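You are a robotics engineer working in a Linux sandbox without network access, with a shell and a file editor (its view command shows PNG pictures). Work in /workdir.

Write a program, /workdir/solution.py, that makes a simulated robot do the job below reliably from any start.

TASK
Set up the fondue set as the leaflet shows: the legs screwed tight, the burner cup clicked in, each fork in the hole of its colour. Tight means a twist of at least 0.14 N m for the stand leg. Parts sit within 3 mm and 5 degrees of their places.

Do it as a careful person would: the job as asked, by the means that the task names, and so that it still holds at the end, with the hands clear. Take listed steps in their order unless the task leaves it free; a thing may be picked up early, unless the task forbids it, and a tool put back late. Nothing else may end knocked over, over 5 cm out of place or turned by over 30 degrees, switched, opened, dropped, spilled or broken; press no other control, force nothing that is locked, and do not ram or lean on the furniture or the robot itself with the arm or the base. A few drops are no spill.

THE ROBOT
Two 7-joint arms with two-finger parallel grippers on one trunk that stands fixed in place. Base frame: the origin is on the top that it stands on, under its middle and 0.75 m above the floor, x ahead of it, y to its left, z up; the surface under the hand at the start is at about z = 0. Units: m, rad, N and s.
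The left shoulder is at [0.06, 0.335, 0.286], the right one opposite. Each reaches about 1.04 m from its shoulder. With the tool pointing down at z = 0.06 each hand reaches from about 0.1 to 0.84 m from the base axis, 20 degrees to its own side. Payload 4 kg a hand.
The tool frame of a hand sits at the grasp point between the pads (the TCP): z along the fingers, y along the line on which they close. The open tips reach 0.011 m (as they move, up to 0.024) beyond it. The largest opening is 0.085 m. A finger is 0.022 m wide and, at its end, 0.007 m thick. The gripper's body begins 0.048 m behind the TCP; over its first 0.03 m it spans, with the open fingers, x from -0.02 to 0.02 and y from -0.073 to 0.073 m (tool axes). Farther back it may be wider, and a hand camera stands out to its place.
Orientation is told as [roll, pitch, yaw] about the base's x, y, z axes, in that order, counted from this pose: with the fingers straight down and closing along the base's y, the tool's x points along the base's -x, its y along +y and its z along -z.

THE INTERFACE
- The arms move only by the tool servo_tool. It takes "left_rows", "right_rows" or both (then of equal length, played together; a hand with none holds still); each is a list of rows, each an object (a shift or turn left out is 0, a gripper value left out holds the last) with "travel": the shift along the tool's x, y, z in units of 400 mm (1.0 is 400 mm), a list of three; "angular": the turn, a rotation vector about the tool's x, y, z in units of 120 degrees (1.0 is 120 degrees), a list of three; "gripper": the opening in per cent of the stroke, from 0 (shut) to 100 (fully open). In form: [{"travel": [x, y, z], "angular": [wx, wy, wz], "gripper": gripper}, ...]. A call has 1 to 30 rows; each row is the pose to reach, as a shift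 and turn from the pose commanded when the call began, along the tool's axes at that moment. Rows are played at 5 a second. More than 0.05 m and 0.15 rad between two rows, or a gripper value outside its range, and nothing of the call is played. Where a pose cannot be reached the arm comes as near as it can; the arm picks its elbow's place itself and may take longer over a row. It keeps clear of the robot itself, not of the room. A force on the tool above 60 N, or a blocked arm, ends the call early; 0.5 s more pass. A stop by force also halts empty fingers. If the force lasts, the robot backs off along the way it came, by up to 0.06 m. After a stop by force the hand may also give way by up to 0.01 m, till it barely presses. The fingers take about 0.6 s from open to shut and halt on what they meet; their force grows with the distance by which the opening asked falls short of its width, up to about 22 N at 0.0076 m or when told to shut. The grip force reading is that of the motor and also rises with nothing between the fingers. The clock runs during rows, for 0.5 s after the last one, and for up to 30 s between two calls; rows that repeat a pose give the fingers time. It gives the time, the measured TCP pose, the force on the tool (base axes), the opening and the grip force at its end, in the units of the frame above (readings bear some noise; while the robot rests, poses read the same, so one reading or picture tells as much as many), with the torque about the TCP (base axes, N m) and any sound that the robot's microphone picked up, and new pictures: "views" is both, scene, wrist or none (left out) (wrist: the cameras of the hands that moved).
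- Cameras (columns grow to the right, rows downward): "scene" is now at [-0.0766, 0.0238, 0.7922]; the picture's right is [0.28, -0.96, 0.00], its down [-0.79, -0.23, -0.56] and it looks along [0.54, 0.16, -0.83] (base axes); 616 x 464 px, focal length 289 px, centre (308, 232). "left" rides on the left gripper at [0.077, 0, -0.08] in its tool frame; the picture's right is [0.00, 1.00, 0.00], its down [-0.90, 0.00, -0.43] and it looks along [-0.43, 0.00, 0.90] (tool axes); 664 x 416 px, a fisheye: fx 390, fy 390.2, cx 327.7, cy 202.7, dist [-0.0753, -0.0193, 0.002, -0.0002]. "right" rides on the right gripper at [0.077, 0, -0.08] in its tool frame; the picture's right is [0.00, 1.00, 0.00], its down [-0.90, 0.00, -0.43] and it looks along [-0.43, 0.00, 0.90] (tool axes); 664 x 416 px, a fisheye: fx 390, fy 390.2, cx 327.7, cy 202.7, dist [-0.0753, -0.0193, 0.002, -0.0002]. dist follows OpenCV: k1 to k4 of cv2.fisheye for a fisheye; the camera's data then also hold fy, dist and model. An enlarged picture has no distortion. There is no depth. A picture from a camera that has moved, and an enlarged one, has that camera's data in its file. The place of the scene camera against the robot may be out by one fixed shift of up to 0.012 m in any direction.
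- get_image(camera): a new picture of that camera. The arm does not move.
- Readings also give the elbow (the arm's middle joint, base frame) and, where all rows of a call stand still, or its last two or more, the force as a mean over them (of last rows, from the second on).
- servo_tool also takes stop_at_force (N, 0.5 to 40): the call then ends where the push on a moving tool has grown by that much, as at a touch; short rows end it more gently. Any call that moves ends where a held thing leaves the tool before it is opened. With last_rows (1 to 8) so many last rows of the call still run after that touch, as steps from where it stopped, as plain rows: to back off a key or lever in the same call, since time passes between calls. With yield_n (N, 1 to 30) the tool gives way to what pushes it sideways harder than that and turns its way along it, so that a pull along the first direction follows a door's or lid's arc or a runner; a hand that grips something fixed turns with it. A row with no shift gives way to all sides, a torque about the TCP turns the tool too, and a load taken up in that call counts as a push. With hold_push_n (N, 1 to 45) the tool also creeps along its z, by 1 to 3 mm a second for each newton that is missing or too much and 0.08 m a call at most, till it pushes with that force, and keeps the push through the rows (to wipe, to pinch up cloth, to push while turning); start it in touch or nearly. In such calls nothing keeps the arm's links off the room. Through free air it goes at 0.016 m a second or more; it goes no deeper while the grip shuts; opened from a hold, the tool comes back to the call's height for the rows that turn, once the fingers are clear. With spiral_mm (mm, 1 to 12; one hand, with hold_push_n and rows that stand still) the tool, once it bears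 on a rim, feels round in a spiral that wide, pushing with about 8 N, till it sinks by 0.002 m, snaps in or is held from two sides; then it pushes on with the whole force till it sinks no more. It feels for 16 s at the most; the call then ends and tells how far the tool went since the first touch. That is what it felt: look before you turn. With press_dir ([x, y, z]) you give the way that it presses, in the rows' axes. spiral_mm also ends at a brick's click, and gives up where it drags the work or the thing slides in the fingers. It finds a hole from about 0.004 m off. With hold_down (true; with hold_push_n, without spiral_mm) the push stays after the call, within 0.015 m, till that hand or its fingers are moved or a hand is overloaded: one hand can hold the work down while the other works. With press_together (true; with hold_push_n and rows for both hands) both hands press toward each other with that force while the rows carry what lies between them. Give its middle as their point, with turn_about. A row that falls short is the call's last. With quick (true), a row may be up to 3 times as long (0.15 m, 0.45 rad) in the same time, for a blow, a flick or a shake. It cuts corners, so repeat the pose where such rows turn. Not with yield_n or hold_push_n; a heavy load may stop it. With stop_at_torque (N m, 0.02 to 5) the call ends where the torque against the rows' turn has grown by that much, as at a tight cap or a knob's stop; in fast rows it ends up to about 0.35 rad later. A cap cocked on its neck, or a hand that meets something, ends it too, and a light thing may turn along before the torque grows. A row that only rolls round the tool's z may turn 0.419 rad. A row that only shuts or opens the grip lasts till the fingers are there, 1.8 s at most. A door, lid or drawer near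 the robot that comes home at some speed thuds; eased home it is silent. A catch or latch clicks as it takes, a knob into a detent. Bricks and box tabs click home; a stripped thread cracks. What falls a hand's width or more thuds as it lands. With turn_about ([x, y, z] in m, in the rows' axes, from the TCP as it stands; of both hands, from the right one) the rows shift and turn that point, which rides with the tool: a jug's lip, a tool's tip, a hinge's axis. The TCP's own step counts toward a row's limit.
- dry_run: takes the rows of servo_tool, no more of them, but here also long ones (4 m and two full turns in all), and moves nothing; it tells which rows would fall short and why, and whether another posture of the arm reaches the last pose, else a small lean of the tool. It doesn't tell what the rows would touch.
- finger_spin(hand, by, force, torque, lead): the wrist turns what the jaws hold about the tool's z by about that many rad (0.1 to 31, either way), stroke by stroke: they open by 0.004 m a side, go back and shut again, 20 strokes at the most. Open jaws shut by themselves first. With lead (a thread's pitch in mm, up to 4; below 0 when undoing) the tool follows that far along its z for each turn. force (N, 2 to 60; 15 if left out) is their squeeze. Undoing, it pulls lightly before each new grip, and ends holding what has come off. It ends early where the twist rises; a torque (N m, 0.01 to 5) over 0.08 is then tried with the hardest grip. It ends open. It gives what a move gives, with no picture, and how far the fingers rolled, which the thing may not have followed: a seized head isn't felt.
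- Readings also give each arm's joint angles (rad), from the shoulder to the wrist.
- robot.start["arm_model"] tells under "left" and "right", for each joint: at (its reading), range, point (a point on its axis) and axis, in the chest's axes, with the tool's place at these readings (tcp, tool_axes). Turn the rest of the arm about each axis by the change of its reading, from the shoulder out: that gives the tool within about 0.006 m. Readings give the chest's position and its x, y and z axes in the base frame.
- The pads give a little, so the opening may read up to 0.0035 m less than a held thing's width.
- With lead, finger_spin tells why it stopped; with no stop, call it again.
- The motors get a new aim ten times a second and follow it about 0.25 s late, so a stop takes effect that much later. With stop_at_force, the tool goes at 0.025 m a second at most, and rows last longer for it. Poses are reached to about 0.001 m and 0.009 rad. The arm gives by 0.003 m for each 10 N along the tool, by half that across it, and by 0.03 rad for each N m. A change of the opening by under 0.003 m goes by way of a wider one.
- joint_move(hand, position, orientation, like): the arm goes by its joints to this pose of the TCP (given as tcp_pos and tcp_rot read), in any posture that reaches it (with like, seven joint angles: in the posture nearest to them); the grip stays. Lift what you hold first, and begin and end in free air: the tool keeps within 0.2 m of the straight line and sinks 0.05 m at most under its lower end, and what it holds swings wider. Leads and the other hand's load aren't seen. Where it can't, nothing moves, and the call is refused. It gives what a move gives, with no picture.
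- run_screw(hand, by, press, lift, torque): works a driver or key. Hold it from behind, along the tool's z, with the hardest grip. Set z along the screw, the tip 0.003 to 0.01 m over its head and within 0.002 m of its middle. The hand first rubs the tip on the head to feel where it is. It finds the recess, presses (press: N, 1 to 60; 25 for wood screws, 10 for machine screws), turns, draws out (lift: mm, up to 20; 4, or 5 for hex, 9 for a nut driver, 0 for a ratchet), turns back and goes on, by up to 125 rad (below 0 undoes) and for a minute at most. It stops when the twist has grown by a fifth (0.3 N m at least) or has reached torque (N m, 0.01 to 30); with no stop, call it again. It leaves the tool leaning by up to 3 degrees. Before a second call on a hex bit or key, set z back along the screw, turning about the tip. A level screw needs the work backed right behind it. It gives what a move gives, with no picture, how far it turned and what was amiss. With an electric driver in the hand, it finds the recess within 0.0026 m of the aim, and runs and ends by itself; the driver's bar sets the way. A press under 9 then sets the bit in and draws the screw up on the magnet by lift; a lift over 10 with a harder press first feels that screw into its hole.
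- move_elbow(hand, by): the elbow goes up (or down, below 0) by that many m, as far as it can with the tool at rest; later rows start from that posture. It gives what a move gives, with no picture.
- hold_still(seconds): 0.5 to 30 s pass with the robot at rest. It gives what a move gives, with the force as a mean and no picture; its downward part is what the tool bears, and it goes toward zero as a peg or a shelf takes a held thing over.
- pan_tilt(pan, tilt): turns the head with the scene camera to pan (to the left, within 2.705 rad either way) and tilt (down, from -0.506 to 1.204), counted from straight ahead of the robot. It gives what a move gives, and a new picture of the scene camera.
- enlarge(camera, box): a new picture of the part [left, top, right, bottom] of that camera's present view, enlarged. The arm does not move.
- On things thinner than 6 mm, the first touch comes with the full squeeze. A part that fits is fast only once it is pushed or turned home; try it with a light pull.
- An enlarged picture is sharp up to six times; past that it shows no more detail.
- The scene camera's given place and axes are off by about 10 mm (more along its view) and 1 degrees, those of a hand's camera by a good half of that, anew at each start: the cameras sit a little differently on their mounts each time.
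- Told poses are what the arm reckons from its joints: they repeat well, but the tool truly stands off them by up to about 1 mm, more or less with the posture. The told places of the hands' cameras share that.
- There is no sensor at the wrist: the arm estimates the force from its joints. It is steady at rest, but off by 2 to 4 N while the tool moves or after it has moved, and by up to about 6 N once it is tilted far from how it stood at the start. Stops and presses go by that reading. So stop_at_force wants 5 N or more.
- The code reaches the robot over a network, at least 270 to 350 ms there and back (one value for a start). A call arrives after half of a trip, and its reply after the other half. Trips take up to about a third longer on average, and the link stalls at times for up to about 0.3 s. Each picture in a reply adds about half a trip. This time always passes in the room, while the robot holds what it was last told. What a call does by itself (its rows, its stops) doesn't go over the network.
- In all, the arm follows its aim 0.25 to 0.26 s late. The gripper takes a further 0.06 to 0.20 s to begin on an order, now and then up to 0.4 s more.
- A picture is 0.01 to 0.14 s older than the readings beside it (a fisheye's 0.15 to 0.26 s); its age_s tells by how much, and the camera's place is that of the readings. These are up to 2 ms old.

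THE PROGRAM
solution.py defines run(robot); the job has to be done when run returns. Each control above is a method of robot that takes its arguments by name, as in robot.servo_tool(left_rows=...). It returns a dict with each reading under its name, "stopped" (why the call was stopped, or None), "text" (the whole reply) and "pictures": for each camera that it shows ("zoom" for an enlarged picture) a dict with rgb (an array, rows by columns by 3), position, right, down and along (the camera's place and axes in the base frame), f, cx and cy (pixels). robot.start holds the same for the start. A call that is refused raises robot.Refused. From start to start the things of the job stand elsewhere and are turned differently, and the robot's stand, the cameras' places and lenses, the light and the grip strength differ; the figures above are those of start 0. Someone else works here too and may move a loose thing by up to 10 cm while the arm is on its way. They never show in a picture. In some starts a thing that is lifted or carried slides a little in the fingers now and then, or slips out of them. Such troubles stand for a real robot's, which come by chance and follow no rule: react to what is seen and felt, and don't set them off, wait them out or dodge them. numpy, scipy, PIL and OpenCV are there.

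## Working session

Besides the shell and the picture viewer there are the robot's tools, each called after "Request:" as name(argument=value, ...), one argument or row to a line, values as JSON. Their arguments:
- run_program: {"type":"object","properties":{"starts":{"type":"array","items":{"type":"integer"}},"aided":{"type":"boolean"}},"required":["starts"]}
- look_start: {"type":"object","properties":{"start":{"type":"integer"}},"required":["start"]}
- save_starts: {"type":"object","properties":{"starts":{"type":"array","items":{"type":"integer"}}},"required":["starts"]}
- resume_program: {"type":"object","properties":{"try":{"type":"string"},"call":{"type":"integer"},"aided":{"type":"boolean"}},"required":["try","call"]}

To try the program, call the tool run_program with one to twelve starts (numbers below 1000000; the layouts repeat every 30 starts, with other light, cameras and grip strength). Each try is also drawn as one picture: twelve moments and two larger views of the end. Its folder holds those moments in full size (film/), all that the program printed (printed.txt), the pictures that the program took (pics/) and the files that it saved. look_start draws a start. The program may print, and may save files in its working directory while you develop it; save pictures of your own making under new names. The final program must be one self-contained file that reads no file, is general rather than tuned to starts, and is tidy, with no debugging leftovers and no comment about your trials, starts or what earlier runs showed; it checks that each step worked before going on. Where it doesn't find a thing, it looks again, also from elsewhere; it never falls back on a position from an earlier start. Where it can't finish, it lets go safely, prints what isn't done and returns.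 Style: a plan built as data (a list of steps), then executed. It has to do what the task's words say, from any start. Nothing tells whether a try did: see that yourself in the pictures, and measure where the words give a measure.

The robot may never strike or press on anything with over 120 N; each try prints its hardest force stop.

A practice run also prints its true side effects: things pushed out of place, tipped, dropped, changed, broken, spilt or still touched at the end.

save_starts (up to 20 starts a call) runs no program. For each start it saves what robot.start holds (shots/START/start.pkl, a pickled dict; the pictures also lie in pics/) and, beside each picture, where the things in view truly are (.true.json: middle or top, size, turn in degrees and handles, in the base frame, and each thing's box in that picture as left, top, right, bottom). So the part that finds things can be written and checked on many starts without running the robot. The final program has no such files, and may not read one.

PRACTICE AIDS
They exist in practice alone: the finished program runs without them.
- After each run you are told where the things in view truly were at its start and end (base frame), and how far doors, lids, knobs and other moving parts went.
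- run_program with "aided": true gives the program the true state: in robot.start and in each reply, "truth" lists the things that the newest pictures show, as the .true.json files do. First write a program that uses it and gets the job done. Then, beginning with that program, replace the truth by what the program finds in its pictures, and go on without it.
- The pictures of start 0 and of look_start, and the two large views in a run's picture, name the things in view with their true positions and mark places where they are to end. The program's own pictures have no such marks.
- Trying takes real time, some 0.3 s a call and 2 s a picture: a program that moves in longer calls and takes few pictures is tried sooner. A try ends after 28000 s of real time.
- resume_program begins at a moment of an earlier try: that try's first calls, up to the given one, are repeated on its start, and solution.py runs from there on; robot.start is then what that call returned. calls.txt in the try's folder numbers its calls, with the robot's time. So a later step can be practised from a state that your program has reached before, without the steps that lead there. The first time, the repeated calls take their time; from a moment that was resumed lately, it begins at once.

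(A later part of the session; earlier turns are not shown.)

```bash
cd /workdir; ls src dev; wc -l src/*
```

```text
dev:
S.py
V.py
build.sh
c1.py
cam3.pkl
e1.py
e2.py
e3.py
e4.py
e5.py
e6.py
f1.py
g1.py
g2.py
g3.py
g4.py
g5.py
g6.py
g7.py
h1.py
h2.py
h3.py
h4.py
h5.py
h6.py
h7.py
h8.py
kin0.py
lay.py
lib0.py
lib1.py
logger.py
m1.py
m2.py
m3.pkl
m3.py
m4.py
mk.sh
mock.py
model3.py
ortho.py
q006.pkl
sh.py
sheet.py
t1.py
t2.py
t3.py
tri.py
tune.py
vis0.py
x1.py
x2.py

src:
a2_outline.py
a_base.py
b_parts.py
c_vision.py
d_hand.py
e_plan.py
f_bench.py
g_job.py
h_run.py
  109 src/a2_outline.py
  278 src/a_base.py
  207 src/b_parts.py
  262 src/c_vision.py
  175 src/d_hand.py
  146 src/e_plan.py
  216 src/f_bench.py
  411 src/g_job.py
   31 src/h_run.py
 1835 total
```

```bash
cd /workdir; cat src/a_base.py src/a2_outline.py
```

```text
"""Sets up the fondue set as its leaflet shows.

Parts are found and measured by fitting their outlines to camera pictures. Grasps and arm
postures are chosen against a simple model of the room. PLAN, at the end, lists the steps.
Lengths are in metres and angles in radians; poses are 4 x 4 matrices in the base frame.
"""
import math
from dataclasses import dataclass
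from typing import Callable

import cv2
import numpy as np
from scipy.spatial.transform import Rotation

# ------------------------------------------------------------------------------ geometry

X, Y, Z = np.eye(3)
DOWN = np.diag([-1.0, 1.0, -1.0, 1.0])  # the tool's pose at roll = pitch = yaw = 0
THIRD = 2 * math.pi / 3


class Setback(Exception):
    """Something did not work; the step may be tried again."""


class Hopeless(Exception):
    """The job cannot be finished."""


def shift(x=0.0, y=0.0, z=0.0):
    pose = np.eye(4)
    pose[:3, 3] = x, y, z
    return pose


def spin(axis, angle):
    """Rotation matrices about a unit axis, for one angle or an array of angles."""
    cross = np.array([[0, -axis[2], axis[1]], [axis[2], 0, -axis[0]], [-axis[1], axis[0], 0]])
    angle = np.asarray(angle, float)[..., None, None]
    return np.eye(3) + np.sin(angle) * cross + (1 - np.cos(angle)) * (cross @ cross)


def frame(position, axes):
    pose = shift(*position)
    pose[:3, :3] = axes
    return pose


def turn(axis, angle):
    return frame((0, 0, 0), spin(axis, angle))


def twist(values):
    """The pose for a shift (first three values) and a rotation vector (last three)."""
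    return frame(values[:3], cv2.Rodrigues(np.array(values[3:], float))[0])


def untwist(pose):
    return np.r_[pose[:3, 3], Rotation.from_matrix(pose[:3, :3]).as_rotvec()]


def inverse(pose):
    return frame(-pose[:3, :3].T @ pose[:3, 3], pose[:3, :3].T)


def apply(pose, points):
    return np.asarray(points) @ pose[:3, :3].T + pose[:3, 3]


def raised(pose, height):
    return shift(z=height) @ pose


def apart(a, b):
    """Distance and angle between two poses."""
    step = untwist(inverse(a) @ b)
    return np.linalg.norm(step[:3]), np.linalg.norm(step[3:])


def unit(vector):
    return vector / (np.linalg.norm(vector, axis=-1, keepdims=True) + 1e-12)


def lean(pose):
    """Angle between the pose's z axis and the vertical."""
    return math.acos(np.clip(pose[2, 2], -1, 1))


def heading(vector):
    return math.atan2(vector[1], vector[0])


def around(count):
    return np.arange(count) * 2 * math.pi / count


# ------------------------------------------------------------------------------ solids

@dataclass
class Solid:
    """A box, or (with a ring radius) a tube that may flare along its z axis, grown by a skin."""
    pose: np.ndarray
    half: tuple
    ring: float = -1.0
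    flare: float = 0.0
    skin: float = 0.0

    def at(self, pose):
        return Solid(pose @ self.pose, self.half, self.ring, self.flare, self.skin)

    def balls(self):
        """Points (with radius 0) that cover the outside of the solid."""
        points = []
        for z in np.linspace(-self.half[2], self.half[2], 2 + int(self.half[2] / 0.01)):
            if self.ring < 0:
                points += [(x * self.half[0], y * self.half[1], z) for x in (-1, 0, 1) for y in (-1, 1)]
            else:
                outer = self.ring + self.half[0] + self.flare * z
                points += [(outer * math.cos(a), outer * math.sin(a), z) for a in around(4 + int(outer * 250))]
        return np.c_[apply(self.pose, points), np.zeros(len(points))]


def box(xs, ys, zs):
    middle = [(a + b) / 2 for a, b in (xs, ys, zs)]
    return Solid(shift(*middle), tuple(abs(b - a) / 2 for a, b in (xs, ys, zs)))


def tube(inner, outer, low, high, flare=0.0):
    wall, ring = ((outer - inner) / 2, (outer + inner) / 2) if inner else (outer, 0.0)
    return Solid(shift(z=(low + high) / 2), (wall, 1.0, (high - low) / 2), ring, flare)


def capsule(a, b, radius):
    a, b = np.asarray(a, float), np.asarray(b, float)
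    along = unit(b - a)
    side = unit(np.cross(along, X if abs(along[0]) < 0.9 else Y))
    axes = np.array([side, np.cross(along, side), along]).T
    return Solid(frame((a + b) / 2, axes), (0, 0, np.linalg.norm(b - a) / 2), skin=radius)


class Obstacles:
    """Signed distances to a list of solids."""

    def __init__(self, solids):
        self.poses = np.array([inverse(s.pose) for s in solids])
        self.half = np.array([s.half for s in solids], float)
        self.ring, self.flare, self.skin = np.array([(s.ring, s.flare, s.skin) for s in solids]).T

    def each(self, points, which=slice(None)):
        poses, ring = self.poses[which], self.ring[which]
        local = poses[:, :3, :3] @ points.T + poses[:, :3, 3:]
        tubes = ring >= 0
        x, y, z = local[tubes].transpose(1, 0, 2)
        local[tubes, 0] = np.hypot(x, y) - ring[tubes, None] - self.flare[which][tubes, None] * z
        local = np.abs(local) - self.half[which][:, :, None]
        outside = np.sqrt((np.maximum(local, 0) ** 2).sum(1))
        return outside + np.minimum(local.max(1), 0) - self.skin[which][:, None]

    def gaps(self, balls, far=0.05):
        """The gap between each ball (x, y, z, radius) and the nearest solid, up to far."""
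        points, middle = balls[:, :3], balls[:, :3].mean(0)
        spread = (np.linalg.norm(points - middle, axis=1) + balls[:, 3]).max()
        near = np.flatnonzero(self.each(middle[None])[:, 0] < spread + far)
        if not len(near):
            return np.full(len(balls), far)
        return np.minimum(self.each(points, near).min(0) - balls[:, 3], far)


def carried(pose, balls):
    return np.c_[apply(pose, balls[:, :3]), balls[:, 3]]


# ------------------------------------------------------------------------------ arm and gripper

STROKE = 0.085
PAD_LENGTH, PAD_SEAM, PAD_THICKNESS = 0.0378, 0.0015, 0.0066
PAD_NOSE = 0.0092, 0.0014     # where the pad's rounded end shows against the background
SWIVELS = np.array([0, -0.3, 0.3, -0.6, 0.6, -0.95, 0.95])


def fingertip(opening):
    """How far the fingertips reach beyond the TCP."""
    return 0.0245 - 0.0575 + math.sqrt(0.0575 ** 2 - (opening / 2 - 0.006) ** 2)


def gripper_balls(opening):
    """The gripper and wrist in tool axes; all but the fingers are grown by a margin."""
    half, tip = opening / 2, fingertip(opening)
    side = [(x, y, tip, 0) for x in (-0.007, 0, 0.007) for y in (half, half + 0.0066)]
    side += [(x, y, tip - d, 0) for x in (-0.011, 0, 0.011) for y in (half, half + 0.0066)
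             for d in (0.004, 0.011, 0.019, 0.028, PAD_LENGTH)]
    side += [(x, half + 0.013, tip - d, 0) for x in (-0.0075, 0, 0.0075) for d in (0.008, 0.02, 0.033)]
    for k in np.linspace(0, 1, 4):
        inner = (1 - k) * np.array([half + 0.007, tip - 0.05]) + k * np.array([0.013, -0.066])
        outer = (1 - k) * np.array([half + 0.026, tip - 0.051]) + k * np.array([0.06 + half / 6, -0.075])
        for x in (-0.014, 0, 0.014):
            side += [(x, *inner, 0.008), (x * 0.7, *(inner + outer) / 2, 0.008), (x * 0.7, *outer, 0.009)]
    side = np.array(side)
    body = [(0, 0, -0.07, 0.025), (0, 0, -0.1, 0.044), (-0.042, 0, -0.11, 0.03),
            (0.083, 0, -0.093, 0.025), (0.055, 0, -0.115, 0.015)]
    body += [(0.056, y, -0.152, 0.026) for y in (-0.028, 0, 0.028)]
    body += [(0, 0, z, 0.055) for z in (-0.14, -0.18, -0.22, -0.26, -0.31)]
    return np.vstack([side, side * [1, -1, 1, 1], body])


def link_balls(shoulder, elbow, wrist):
    """Upper arm and forearm, grown by a margin, for arrays of elbow and wrist places."""
    points = [shoulder + k * (elbow - shoulder) for k in (0.4, 0.6, 0.8, 1.0)]
    points += [elbow + k * (wrist - elbow) for k in (0.25, 0.5, 0.75, 1.0)]
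    points = np.stack(points, -2)
    return np.concatenate([points, np.full(points.shape[:-1] + (1,), 0.07)], -1)


class Arm:
    """Kinematics of one arm, taken from the robot's own model."""

    def __init__(self, model, chest):
        self.limits = np.array(model["range"])
        self.points = np.array(model["point"]) + chest
        self.axes = unit(np.array(model["axis"]))
        self.tool = frame(np.array(model["tcp"]) + chest, np.array(model["tool_axes"]).T)
        points, axes, tool = self.forward(-np.array([model["at"]]))
        self.points, self.axes, self.tool = points[0], axes[0], tool[0]
        self.signs = np.sign(self.axes.sum(1))
        self.shoulder = np.r_[self.points[0, :2], self.points[1, 2]]
        self.upper, self.fore, self.hand = np.diff(np.r_[self.points[1::2, 2], self.tool[2, 3]])

    def forward(self, postures):
        """Joint places, joint axes and tool poses for an array of postures."""
        rotation, offset = np.tile(np.eye(3), (len(postures), 1, 1)), np.zeros((len(postures), 3))
        points, axes = [], []
        for point, axis, angle in zip(self.points, self.axes, postures.T):
            points.append(rotation @ point + offset)
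            axes.append(rotation @ axis)
            rotation = rotation @ spin(axis, angle)
            offset = points[-1] - rotation @ point
        tool = np.tile(np.eye(4), (len(postures), 1, 1))
        tool[:, :3, :3] = rotation @ self.tool[:3, :3]
        tool[:, :3, 3] = rotation @ self.tool[:3, 3] + offset
        return np.stack(points, 1), np.stack(axes, 1), tool

    def postures(self, pose):
        """Approximate postures [branch, swivel, joint] and their links; None if out of reach."""
        wrist = pose[:3, 3] - self.hand * pose[:3, 2]
        span = np.linalg.norm(wrist - self.shoulder)
        if not 0.258 < span < self.upper + self.fore - 0.02:
            return None
        along = (wrist - self.shoulder) / span
        up = unit(Z - along[2] * along)
        foot = (span ** 2 + self.upper ** 2 - self.fore ** 2) / (2 * span)
        out = np.outer(np.cos(SWIVELS), up) + np.outer(np.sin(SWIVELS), np.cross(along, up))
        elbow = self.shoulder + foot * along + math.sqrt(self.upper ** 2 - foot ** 2) * out
        upper, fore = unit(elbow - self.shoulder), unit(wrist - elbow)
        q1, q2 = np.arctan2(upper[:, 1], upper[:, 0]), np.arccos(upper[:, 2])
        axes = spin(Z, q1) @ spin(Y, q2)
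        local = np.einsum("nij,ni->nj", axes, fore)
        q3, q4 = np.arctan2(local[:, 1], local[:, 0]), np.arccos(local[:, 2])
        rest = (axes @ spin(Z, q3) @ spin(Y, q4)).transpose(0, 2, 1) @ pose[:3, :3] @ self.tool[:3, :3].T
        q5, q6 = np.arctan2(rest[:, 1, 2], rest[:, 0, 2]), np.arccos(np.clip(rest[:, 2, 2], -1, 1))
        q7 = np.arctan2(rest[:, 2, 1], -rest[:, 2, 0])
        pi = math.pi
        branches = [[q1 + a * pi, q2 * (1 - 2 * a), q3 + a * pi, q4, q5 + b * pi, q6 * (1 - 2 * b), q7 + b * pi]
                    for a in (0, 1) for b in (0, 1)]
        postures = np.array(branches).transpose(0, 2, 1) * self.signs
        return (postures + pi) % (2 * pi) - pi, link_balls(self.shoulder, elbow, wrist)

    def settle(self, posture, pose):
        """The exact posture for the pose next to an approximate one."""
        for _ in range(6):
            points, axes, tool = (a[0] for a in self.forward(posture[None]))
            miss = np.r_[pose[:3, 3] - tool[:3, 3], 0.3 * untwist(pose @ inverse(tool))[3:]]
            rates = np.c_[np.cross(axes, tool[:3, 3] - points), 0.3 * axes].T
            posture = posture + rates.T @ np.linalg.solve(rates @ rates.T + 1e-5 * np.eye(6), miss)
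        return posture

    def slack(self, postures):
        """How far each joint is from the end of its range."""
        return np.minimum(postures - self.limits[:, 0], self.limits[:, 1] - postures)


# ------------------------------------------------------------------------------ outlines

RIDGE, GROOVE, CONTOUR = 0, 1, 2    # an edge shows where either, both or just one of its faces does


class Outline:
    """Edge points of a shape. Each row: point, direction, the two faces' normals, sort of edge."""

    def __init__(self, rows):
        self.rows = np.asarray(rows, float).reshape(-1, 13)

    def __add__(self, other):
        return Outline(np.vstack([self.rows, other.rows]))

    def at(self, pose):
        rows = self.rows.copy()
        rows[:, :12] = (rows[:, :12].reshape(-1, 3) @ pose[:3, :3].T).reshape(-1, 12)
        rows[:, :3] += pose[:3, 3]
        return Outline(rows)

    def facing(self, eye):
        """The rows of the edges that face an eye."""
        sight = unit(eye - self.rows[:, :3])
        a, b = (sight * self.rows[:, 6:9]).sum(1), (sight * self.rows[:, 9:12]).sum(1)
        shown = [np.maximum(a, b) > 0.12, np.minimum(a, b) > 0.12, a * b < 0]
        return self.rows[np.choose(self.rows[:, 12].astype(int), shown)]


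NO_OUTLINE = Outline([])


def turned(*profile, ridges=RIDGE):
    """The outline of a body of revolution. The profile (radius, height; in mm) runs out along the
    underside, up the outside and in over the top; its first and last corners give no edge."""
    profile = np.array(profile) / 1000
    runs = unit(np.diff(profile, axis=0))
    normals = np.c_[runs[:, 1], -runs[:, 0]]

    def swept(pair, angles):
        return np.c_[pair[0] * np.cos(angles), pair[0] * np.sin(angles), np.full(len(angles), pair[1])]

    rows = []
    for corner, before, after in zip(profile[1:-1], normals, normals[1:]):
        angles = around(12 + int(corner[0] * 800))
        bend = before[0] * after[1] - before[1] * after[0]
        sort = GROOVE if bend < -0.05 else CONTOUR if 0.05 < bend < 0.5 else ridges
        rows.append(np.c_[swept(corner, angles), swept((1, 0), angles + math.pi / 2),
                          swept(before, angles), swept(after, angles), np.full(len(angles), sort)])
    angles, half = around(40), math.pi / 40
    for start, end, run, normal in zip(profile, profile[1:], runs, normals):
        count = int(np.linalg.norm(end - start) / 0.004) if normal[0] > 0.7 else 0
        for k in (np.arange(count) + 0.5) / max(count, 1):
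            rows.append(np.c_[swept(start + k * (end - start), angles), swept(run, angles),
                              swept(normal, angles - half), swept(normal, angles + half), np.full(40, CONTOUR)])
    return Outline(np.vstack(rows))


def repeated(outline, poses):
    return sum((outline.at(pose) for pose in poses), NO_OUTLINE)


def straight(a, b, one, other, count, sort=RIDGE):
    """A straight edge between two faces with the given normals."""
    a, b = np.array(a, float), np.array(b, float)
    return Outline([[*(a + k * (b - a)), *unit(b - a), *one, *other, sort] for k in (np.arange(count) + 0.5) / count])


def rectangle(xs, ys, height, inset, count):
    """The straight parts of the edges round a level face."""
    edges = [straight((x, ys[0] + inset, height), (x, ys[1] - inset, height), Z, side * X, count)
             for x, side in zip(xs, (-1, 1))]
    edges += [straight((xs[0] + inset, y, height), (xs[1] - inset, y, height), Z, side * Y, count)
              for y, side in zip(ys, (-1, 1))]
    return sum(edges, NO_OUTLINE)


def bar(xs, ys, zs):
    """The contours along the sides of a bar that runs along x."""
    return sum((straight((xs[0], y, z), (xs[1], y, z), a * Y, b * Z, 2 + int(250 * (xs[1] - xs[0])), CONTOUR)
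                for y, a in zip(ys, (-1, 1)) for z, b in zip(zs, (-1, 1))), NO_OUTLINE)


def finger_outline(opening):
    """The finger pads as the hand's camera sees them, in tool axes."""
    tip, root, edges = fingertip(opening), fingertip(opening) - PAD_LENGTH, []
    for side in (-1, 1):
        face, seam, back = (side * (opening / 2 + d) for d in (0, PAD_SEAM, PAD_THICKNESS))
        edges += [straight((0.011, y, root + 0.002), (0.011, y, tip - 0.006), X, X, 14) for y in (seam, back)]
        edges += [straight((-0.011, face, root + 0.002), (-0.011, face, tip - 0.006), -side * Y, -X, 14),
                  straight((0.011, seam + side * 0.0008, root), (0.011, back - side * 0.0008, root), X, X, 6),
                  straight((0.009, face, root), (-0.009, face, root), -side * Y, -side * Y, 8),
                  straight((PAD_NOSE[0], seam, tip - PAD_NOSE[1]), (PAD_NOSE[0], back, tip - PAD_NOSE[1]), X, X, 6)]
    return sum(edges, NO_OUTLINE)


def finger_solids(opening):
    """What the gripper hides from its camera, in tool axes."""
    half, tip = opening / 2, fingertip(opening)
    solids = [box((-0.021, 0.021), (-0.04, 0.04), (-0.07, -0.047))]
    for side in (-1, 1):
        knuckle, pin = np.array([0, side * (half + 0.007), tip - 0.05]), np.array([0, side * (half + 0.026), tip - 0.051])
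        root, crank = np.array([0, side * 0.013, -0.066]), np.array([0, side * (0.06 + half / 6), -0.075])
        solids += [box((-0.012, 0.012), (side * (half - 0.0005), side * (half + 0.014)), (tip - 0.05, tip + 0.0005))]
        for a, b, width in ((knuckle, root, 0.0135), (knuckle, pin, 0.008), (pin, crank, 0.008)):
            link = capsule(a, b, 0.007)
            solids.append(Solid(link.pose, (0, width, link.half[2]), skin=0.007))
    return solids
```

```bash
cd /workdir; cat src/b_parts.py
```

```text
# ------------------------------------------------------------------------------ the parts

@dataclass
class Hold:
    """How an upright part is held: across it, or by its wall at a radius from its axis."""
    width: float
    low: float              # height on the part that the fingertips reach down to
    slack: float            # how much wider than the part the fingers open
    radius: float = 0.0
    slope: float = 0.0      # of the wall
    bearings: tuple = tuple(around(24))


@dataclass
class Paint:
    """Points in or beside a part that show, or do not show, one of some colours."""
    colours: str
    points: np.ndarray
    wanted: bool = True


def dots(radius, *heights, count=8):
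    """Points on circles round the axis; sizes in mm."""
    return np.array([(radius * math.cos(a), radius * math.sin(a), z) for z in heights for a in around(count)]) / 1000


@dataclass
class Rest:
    """A way in which a part rests, and the colours that tell it from its other ways."""
    pose: np.ndarray
    paint: tuple = ()


def lying(middle, height, *paint):
    """A part on its side, with a point of its axis at some height over the origin."""
    return Rest(shift(z=height) @ turn(X, math.pi / 2) @ shift(z=-middle), paint)


@dataclass(eq=False)
class Kind:
    """The shape of a part, in a frame with z along its axis and the origin at its lower end."""
    name: str
    solids: list
    outline: Outline
    paint: list = None                   # the first one is centred on the origin of each rest
    hold: Hold = None
    depth: float = 0.0                   # how far it goes into or over what takes it
    play: float = 0.003                  # from how far over its place it may be let go
    period: float = 0.0                  # the turn after which it looks the same; 0 if it is round
    rests: tuple = (Rest(np.eye(4)),)
    waist: float = None                  # where along its axis it is held when it lies

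    def balls(self):
        return np.vstack([solid.balls() for solid in self.solids])

    def turns(self, pose):
        """Poses, turned about the axis, that are as good as a given one."""
        return [pose @ turn(Z, angle) for angle in np.arange(0, 6.28, self.period or math.pi / 12)]

    def turned_like(self, pose, other):
        """Of the poses that are as good as a given one, the nearest to another."""
        way = inverse(pose) @ other
        angle = math.atan2(way[1, 0] - way[0, 1], way[0, 0] + way[1, 1])
        return pose @ turn(Z, round(angle / self.period) * self.period if self.period else angle)

    def bulk(self):
        return np.ptp(self.balls()[:, :3], axis=0).prod()


BOARD_TOP = 0.018
HOLDER_TOP = 0.128
STUDS = [apply(turn(Z, a), [0.075, 0, 0]) for a in around(3)]
HOLES = [np.array([(k - 2.5) * 0.031, -0.155, 0]) for k in range(6)]
FORK_COLOURS = ("red", "yellow", "green", "blue", "white", "purple")
METAL = "grey dark"

BOARD = Kind(
    "board",
    [box((-0.1075, 0.1075), (-0.1845, 0.099), (0, 0.0165)), tube(0.029, 0.0335, BOARD_TOP, 0.0218),
     box((-0.105, 0.105), (-0.173, -0.137), (0.114, HOLDER_TOP))]
    + [tube(0, 0.005, BOARD_TOP, 0.114).at(shift(x, -0.155)) for x in (-0.097, 0.097)]
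    + [tube(0, 0.003, BOARD_TOP, 0.028).at(shift(*stud)) for stud in STUDS],
    rectangle((-0.1077, 0.1077), (-0.1846, 0.0988), 0.0165, 0.016, 20)
    + turned((40, 18), (34, 18), (33.5, 22), (29.8, 22), (28.5, 19.5), (28.5, 18), (20, 18), ridges=CONTOUR)
    + repeated(turned((9, 18), (3, 18), (3, 27.5), (1.9, 30), (0, 30), ridges=CONTOUR), [shift(*s) for s in STUDS])
    + repeated(turned((20, 128.4), (13.6, 128.4), (5.9, 128.4), (5.9, 125)), [shift(*hole) for hole in HOLES]))
LEG = Kind(
    "leg", [tube(0, 0.0126, 0, 0.014), tube(0, 0.008, 0, 0.08), tube(0, 0.004, 0, 0.089), tube(0, 0.0025, 0, 0.093)],
    turned((0, 0), (13, 0), (12.3, 14), (8, 14), (8, 80), (4, 80), (4, 87.8), (2.4, 93), (0, 93)),
    [Paint(METAL, dots(5.5, 80)), Paint(METAL, dots(10, 14, count=12)), Paint(METAL, dots(19, 7, 80), False)],
    Hold(0.016, 0.037, 0.022), depth=0.008, waist=0.05)
CUP = Kind(
    "burner cup", [tube(0.023, 0.0277, 0, 0.024), tube(0, 0.027, 0, 0.004)],
    turned((0, 0), (27.4, 0), (27.9, 23.9), (23.1, 23.9), (23.1, 20)),
    [Paint("dark", dots(20, 6, 18)), Paint("dark", dots(40, 12), False)],
    Hold(0.056, 0.007, 0.016), depth=0.004)
TIN = Kind(
    "fuel tin", [tube(0, 0.0224, 0, 0.037)],
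    turned((0, 1), (22.4, 1), (22.4, 4.5), (22.4, 30.5), (22.4, 36)) + turned((22.4, 37), (21.3, 38), (15.9, 38), (0, 38)),
    [Paint("blue", dots(10, 38)), Paint("grey", dots(19, 38))],
    Hold(0.045, 0.024, 0.016), depth=0.021)
DAMPER = Kind(
    "damper", [tube(0, 0.026, 0, 0.007), tube(0, 0.025, 0, 0.01), tube(0.009, 0.012, 0, 0.018)],
    turned((0, 0), (26.1, 0), (26.1, 7), (25, 10), (13, 10)) + turned((11, 18), (8.9, 18), (8.9, 15)),
    [Paint(METAL, dots(20, 7, count=12)), Paint(METAL, dots(35, 5), False), Paint("dark", dots(20, 10), False)],
    Hold(0.052, 0.0018, 0.016), depth=0.006)
RING = Kind(
    "pot ring",
    [tube(0.043, 0.049, 0, 0.016)]
    + [box((0.047, 0.068), (-0.008, 0.008), (0, 0.005)).at(turn(Z, a)) for a in around(3)]
    + [tube(0.0047, 0.0108, 0, 0.005).at(shift(*stud)) for stud in STUDS],
    turned((43, 3), (43, 0), (49, 0), (49, 15.8), (43, 15.8), (43, 13), ridges=CONTOUR)
    + repeated(turned((4.7, 3), (4.7, 0), (10.9, 0), (10.9, 5.2), (4.7, 5.2), (4.7, 3), ridges=CONTOUR).at(shift(0.075))
               + bar((0.051, 0.065), (-0.008, 0.008), (0.0005, 0.005)), [turn(Z, a) for a in around(3)]),
    [Paint("dark", dots(46, 8, count=18)), Paint("dark", dots(26, 8), False),
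     Paint("dark", np.vstack([dots(radius, 3, count=3) for radius in (60, 67, 83)]))],
    Hold(0.006, 0.002, 0.018, 0.046, bearings=tuple(a + b for a in around(3) for b in (-0.8, -0.52, -0.25))),
    depth=0.015, period=THIRD)
POT = Kind(
    "pot",
    [tube(0.052, 0.056, 0.012, 0.061, flare=0.08), tube(0, 0.052, 0.009, 0.013), tube(0, 0.042, 0, 0.012),
     box((0.058, 0.122), (-0.0095, 0.0095), (0.0422, 0.0565))],
    turned((42, 9), (54.2, 13), (58, 61), (53.9, 61), (53.5, 56)) + bar((0.072, 0.115), (-0.0095, 0.0095), (0.0422, 0.0565)),
    [Paint("red", dots(49, 20, 55)), Paint("red", dots(80, 36), False),
     Paint("dark", np.array([(x, y, 0.05) for x in (0.085, 0.1, 0.115) for y in (-0.005, 0.005)]))],
    Hold(0.004, 0.04, 0.02, 0.0553, 0.08), depth=0.008, period=2 * math.pi)
CROCK = Kind(
    "crock",
    [tube(0.0494, 0.0532, 0.045, 0.058), tube(0.05, 0.059, 0.0464, 0.0497), tube(0.0445, 0.049, 0, 0.046, flare=0.17),
     tube(0, 0.043, 0, 0.005)],
    turned((52, 46.4), (59, 46.4), (59, 49.7), (53.2, 49.7), (53.2, 58), (49.4, 58), (49.4, 55)),
    [Paint("grey", np.vstack([dots(30, 20), dots(51, 48)])), Paint("grey", dots(74, 40), False)],
    Hold(0.0094, 0.044, 0.016, 0.0541), depth=0.046)
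LID = Kind(
    "lid", [tube(0, 0.0535, 0.006, 0.009), tube(0, 0.048, 0, 0.009), tube(0, 0.006, 0, 0.025), tube(0, 0.0115, 0.025, 0.036)],
    turned((48, 6), (53.9, 6), (53.9, 9), (12, 11), ridges=CONTOUR)
    + turned((6, 25.3), (11.8, 25.3), (11.8, 34.6), (9.9, 37), (0, 37), ridges=CONTOUR),
    [Paint("red", dots(46, 8, count=12)), Paint("red", dots(65, 8), False), Paint("dark", dots(6, 31))],
    Hold(0.024, 0.018, 0.02), depth=0.006)
FORKS = [Kind(
    f"{colour} fork",
    [tube(0, 0.0037, 0, 0.022), tube(0, 0.0017, 0, 0.09), tube(0, 0.0042, 0.09, 0.101), tube(0, 0.006, 0.101, 0.175)],
    turned((1.8, 24), (1.8, 82), (4.2, 89.5), (4.2, 101), (6.5, 101), (6.5, 173.6), (5, 176.4), (0, 177), ridges=CONTOUR)
    + repeated(straight((0.0034, 0, 0.006), (0.0036, 0, 0.023), X, X + Y, 5), [np.eye(4), turn(Z, math.pi)]),
    [Paint(colour.replace("white", "grey"), points) for points in (dots(2, 136, 142, count=2), dots(3, 108, 122, 156, 170, count=2))]
    + [Paint(METAL, dots(0, 12, 40, 60, 86, 95, count=1)), Paint("grey", dots(7, 30, 70, count=2), False)],
    Hold(0.013, 0.125, 0.007), depth=0.101, play=0.02, waist=0.13,
    rests=(lying(0.139, 0.022, Paint("wood", dots(13, 70, 95, 120, 135, count=2), False)),
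           lying(0.139, 0.006, Paint("wood", dots(13, 70, 95, 120, 135, count=2)))))
    for colour in FORK_COLOURS]
CRADLE = [box((-0.02, 0.02), (-0.022, -0.018), (0.043, 0.18))]     # a fork's share of its rack, in the fork's frame
CRADLE += [box((-0.02, 0.02), (-0.022, -0.006), (z, z + 0.008)) for z in (0.05, 0.107, 0.147)]
CRADLE += [box((x, x + 0.008), (-0.022, 0.004), (z, z + 0.008)) for x in (-0.02, 0.012) for z in (0.05, 0.147)]
LEAFLET = Kind(
    "leaflet",
    [box((-0.21, 0.21), (0, 0.297), (-0.2, 0)).at(shift(0.004, 0, 0.007) @ turn(Z, -math.pi / 2) @ turn(X, math.pi / 3))],
    rectangle((-0.21, 0.21), (0, 0.297), 0, 0, 30).at(shift(0.004, 0, 0.007) @ turn(Z, -math.pi / 2) @ turn(X, math.pi / 3)))


@dataclass(eq=False)
class Part:
    name: str
    kind: Kind
    pose: np.ndarray = None     # None while it has not been found
    sure: float = 0.0           # how well it was made out, from 0 to 1
    lost_at: np.ndarray = None  # where to look for it first
    fitted: bool = False

    def solids(self):
        if self.pose is None:
            return []
        racked = self.kind in FORKS and self.pose[2, 1] > 0.95 and self.pose[2, 3] > 0.015
        return [solid.at(self.pose) for solid in self.kind.solids + (CRADLE if racked else [])]

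    def lose(self):
        self.lost_at, self.pose, self.sure, self.fitted = self.middle() * [1, 1, 0], None, 0.0, False

    def middle(self):
        return apply(self.pose, [0, 0, self.kind.waist or self.kind.hold.low])


STAND = [tube(0, 0.052, 0, 0.05), box((-0.09, 0.045), (-0.035, 0.035), (0, 0.13))]
STAND += [capsule((0.06, y, 0), (0.06, y, 0.29), 0.052) for y in (-0.33, 0.33)]
MAST = capsule((-0.02, 0, 0.1), (-0.09, 0, 0.85), 0.045)


def room(board):
    """The walls and the counter round the table, in whose middle the board is laid out."""
    solids = [box((-2, 2), (-1.6, -0.595), (-1, 2)), box((0.33, 1.3), (-2, 2), (-1, 2)),
              box((-0.3, 0.4), (0.595, 1.3), (-1, 0.19))]
    return [solid.at(shift(*apply(board, [0, -0.0425, 0]))) for solid in solids]


def grasps(part, tilt):
    """Tool poses that hold the part, with the tool tilted about the line its fingers close on."""
    hold, pose = part.kind.hold, part.pose
    tool = DOWN @ shift(z=0.008 - fingertip(hold.width))
    if lean(pose) > 1:
        along = unit(pose[:3, 2] * [1, 1, 0])
        spot = frame(apply(pose, [0, 0, part.kind.waist]), np.array([along, np.cross(Z, along), Z]).T)
        spot[2, 3] = max(spot[2, 3], 0.0015 + 0.008 * math.cos(tilt) + 0.009 * abs(math.sin(tilt)))
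        return [spot @ turn(Y, tilt) @ turn(Z, side) @ tool for side in (0, math.pi)]
    height = hold.low + 0.008 * math.cos(tilt) + 0.009 * abs(math.sin(tilt))
    spot = shift(0, hold.radius, height) @ turn(X, -hold.slope) @ turn(Y, tilt) @ tool
    return [pose @ turn(Z, bearing) @ spot for bearing in hold.bearings]
```

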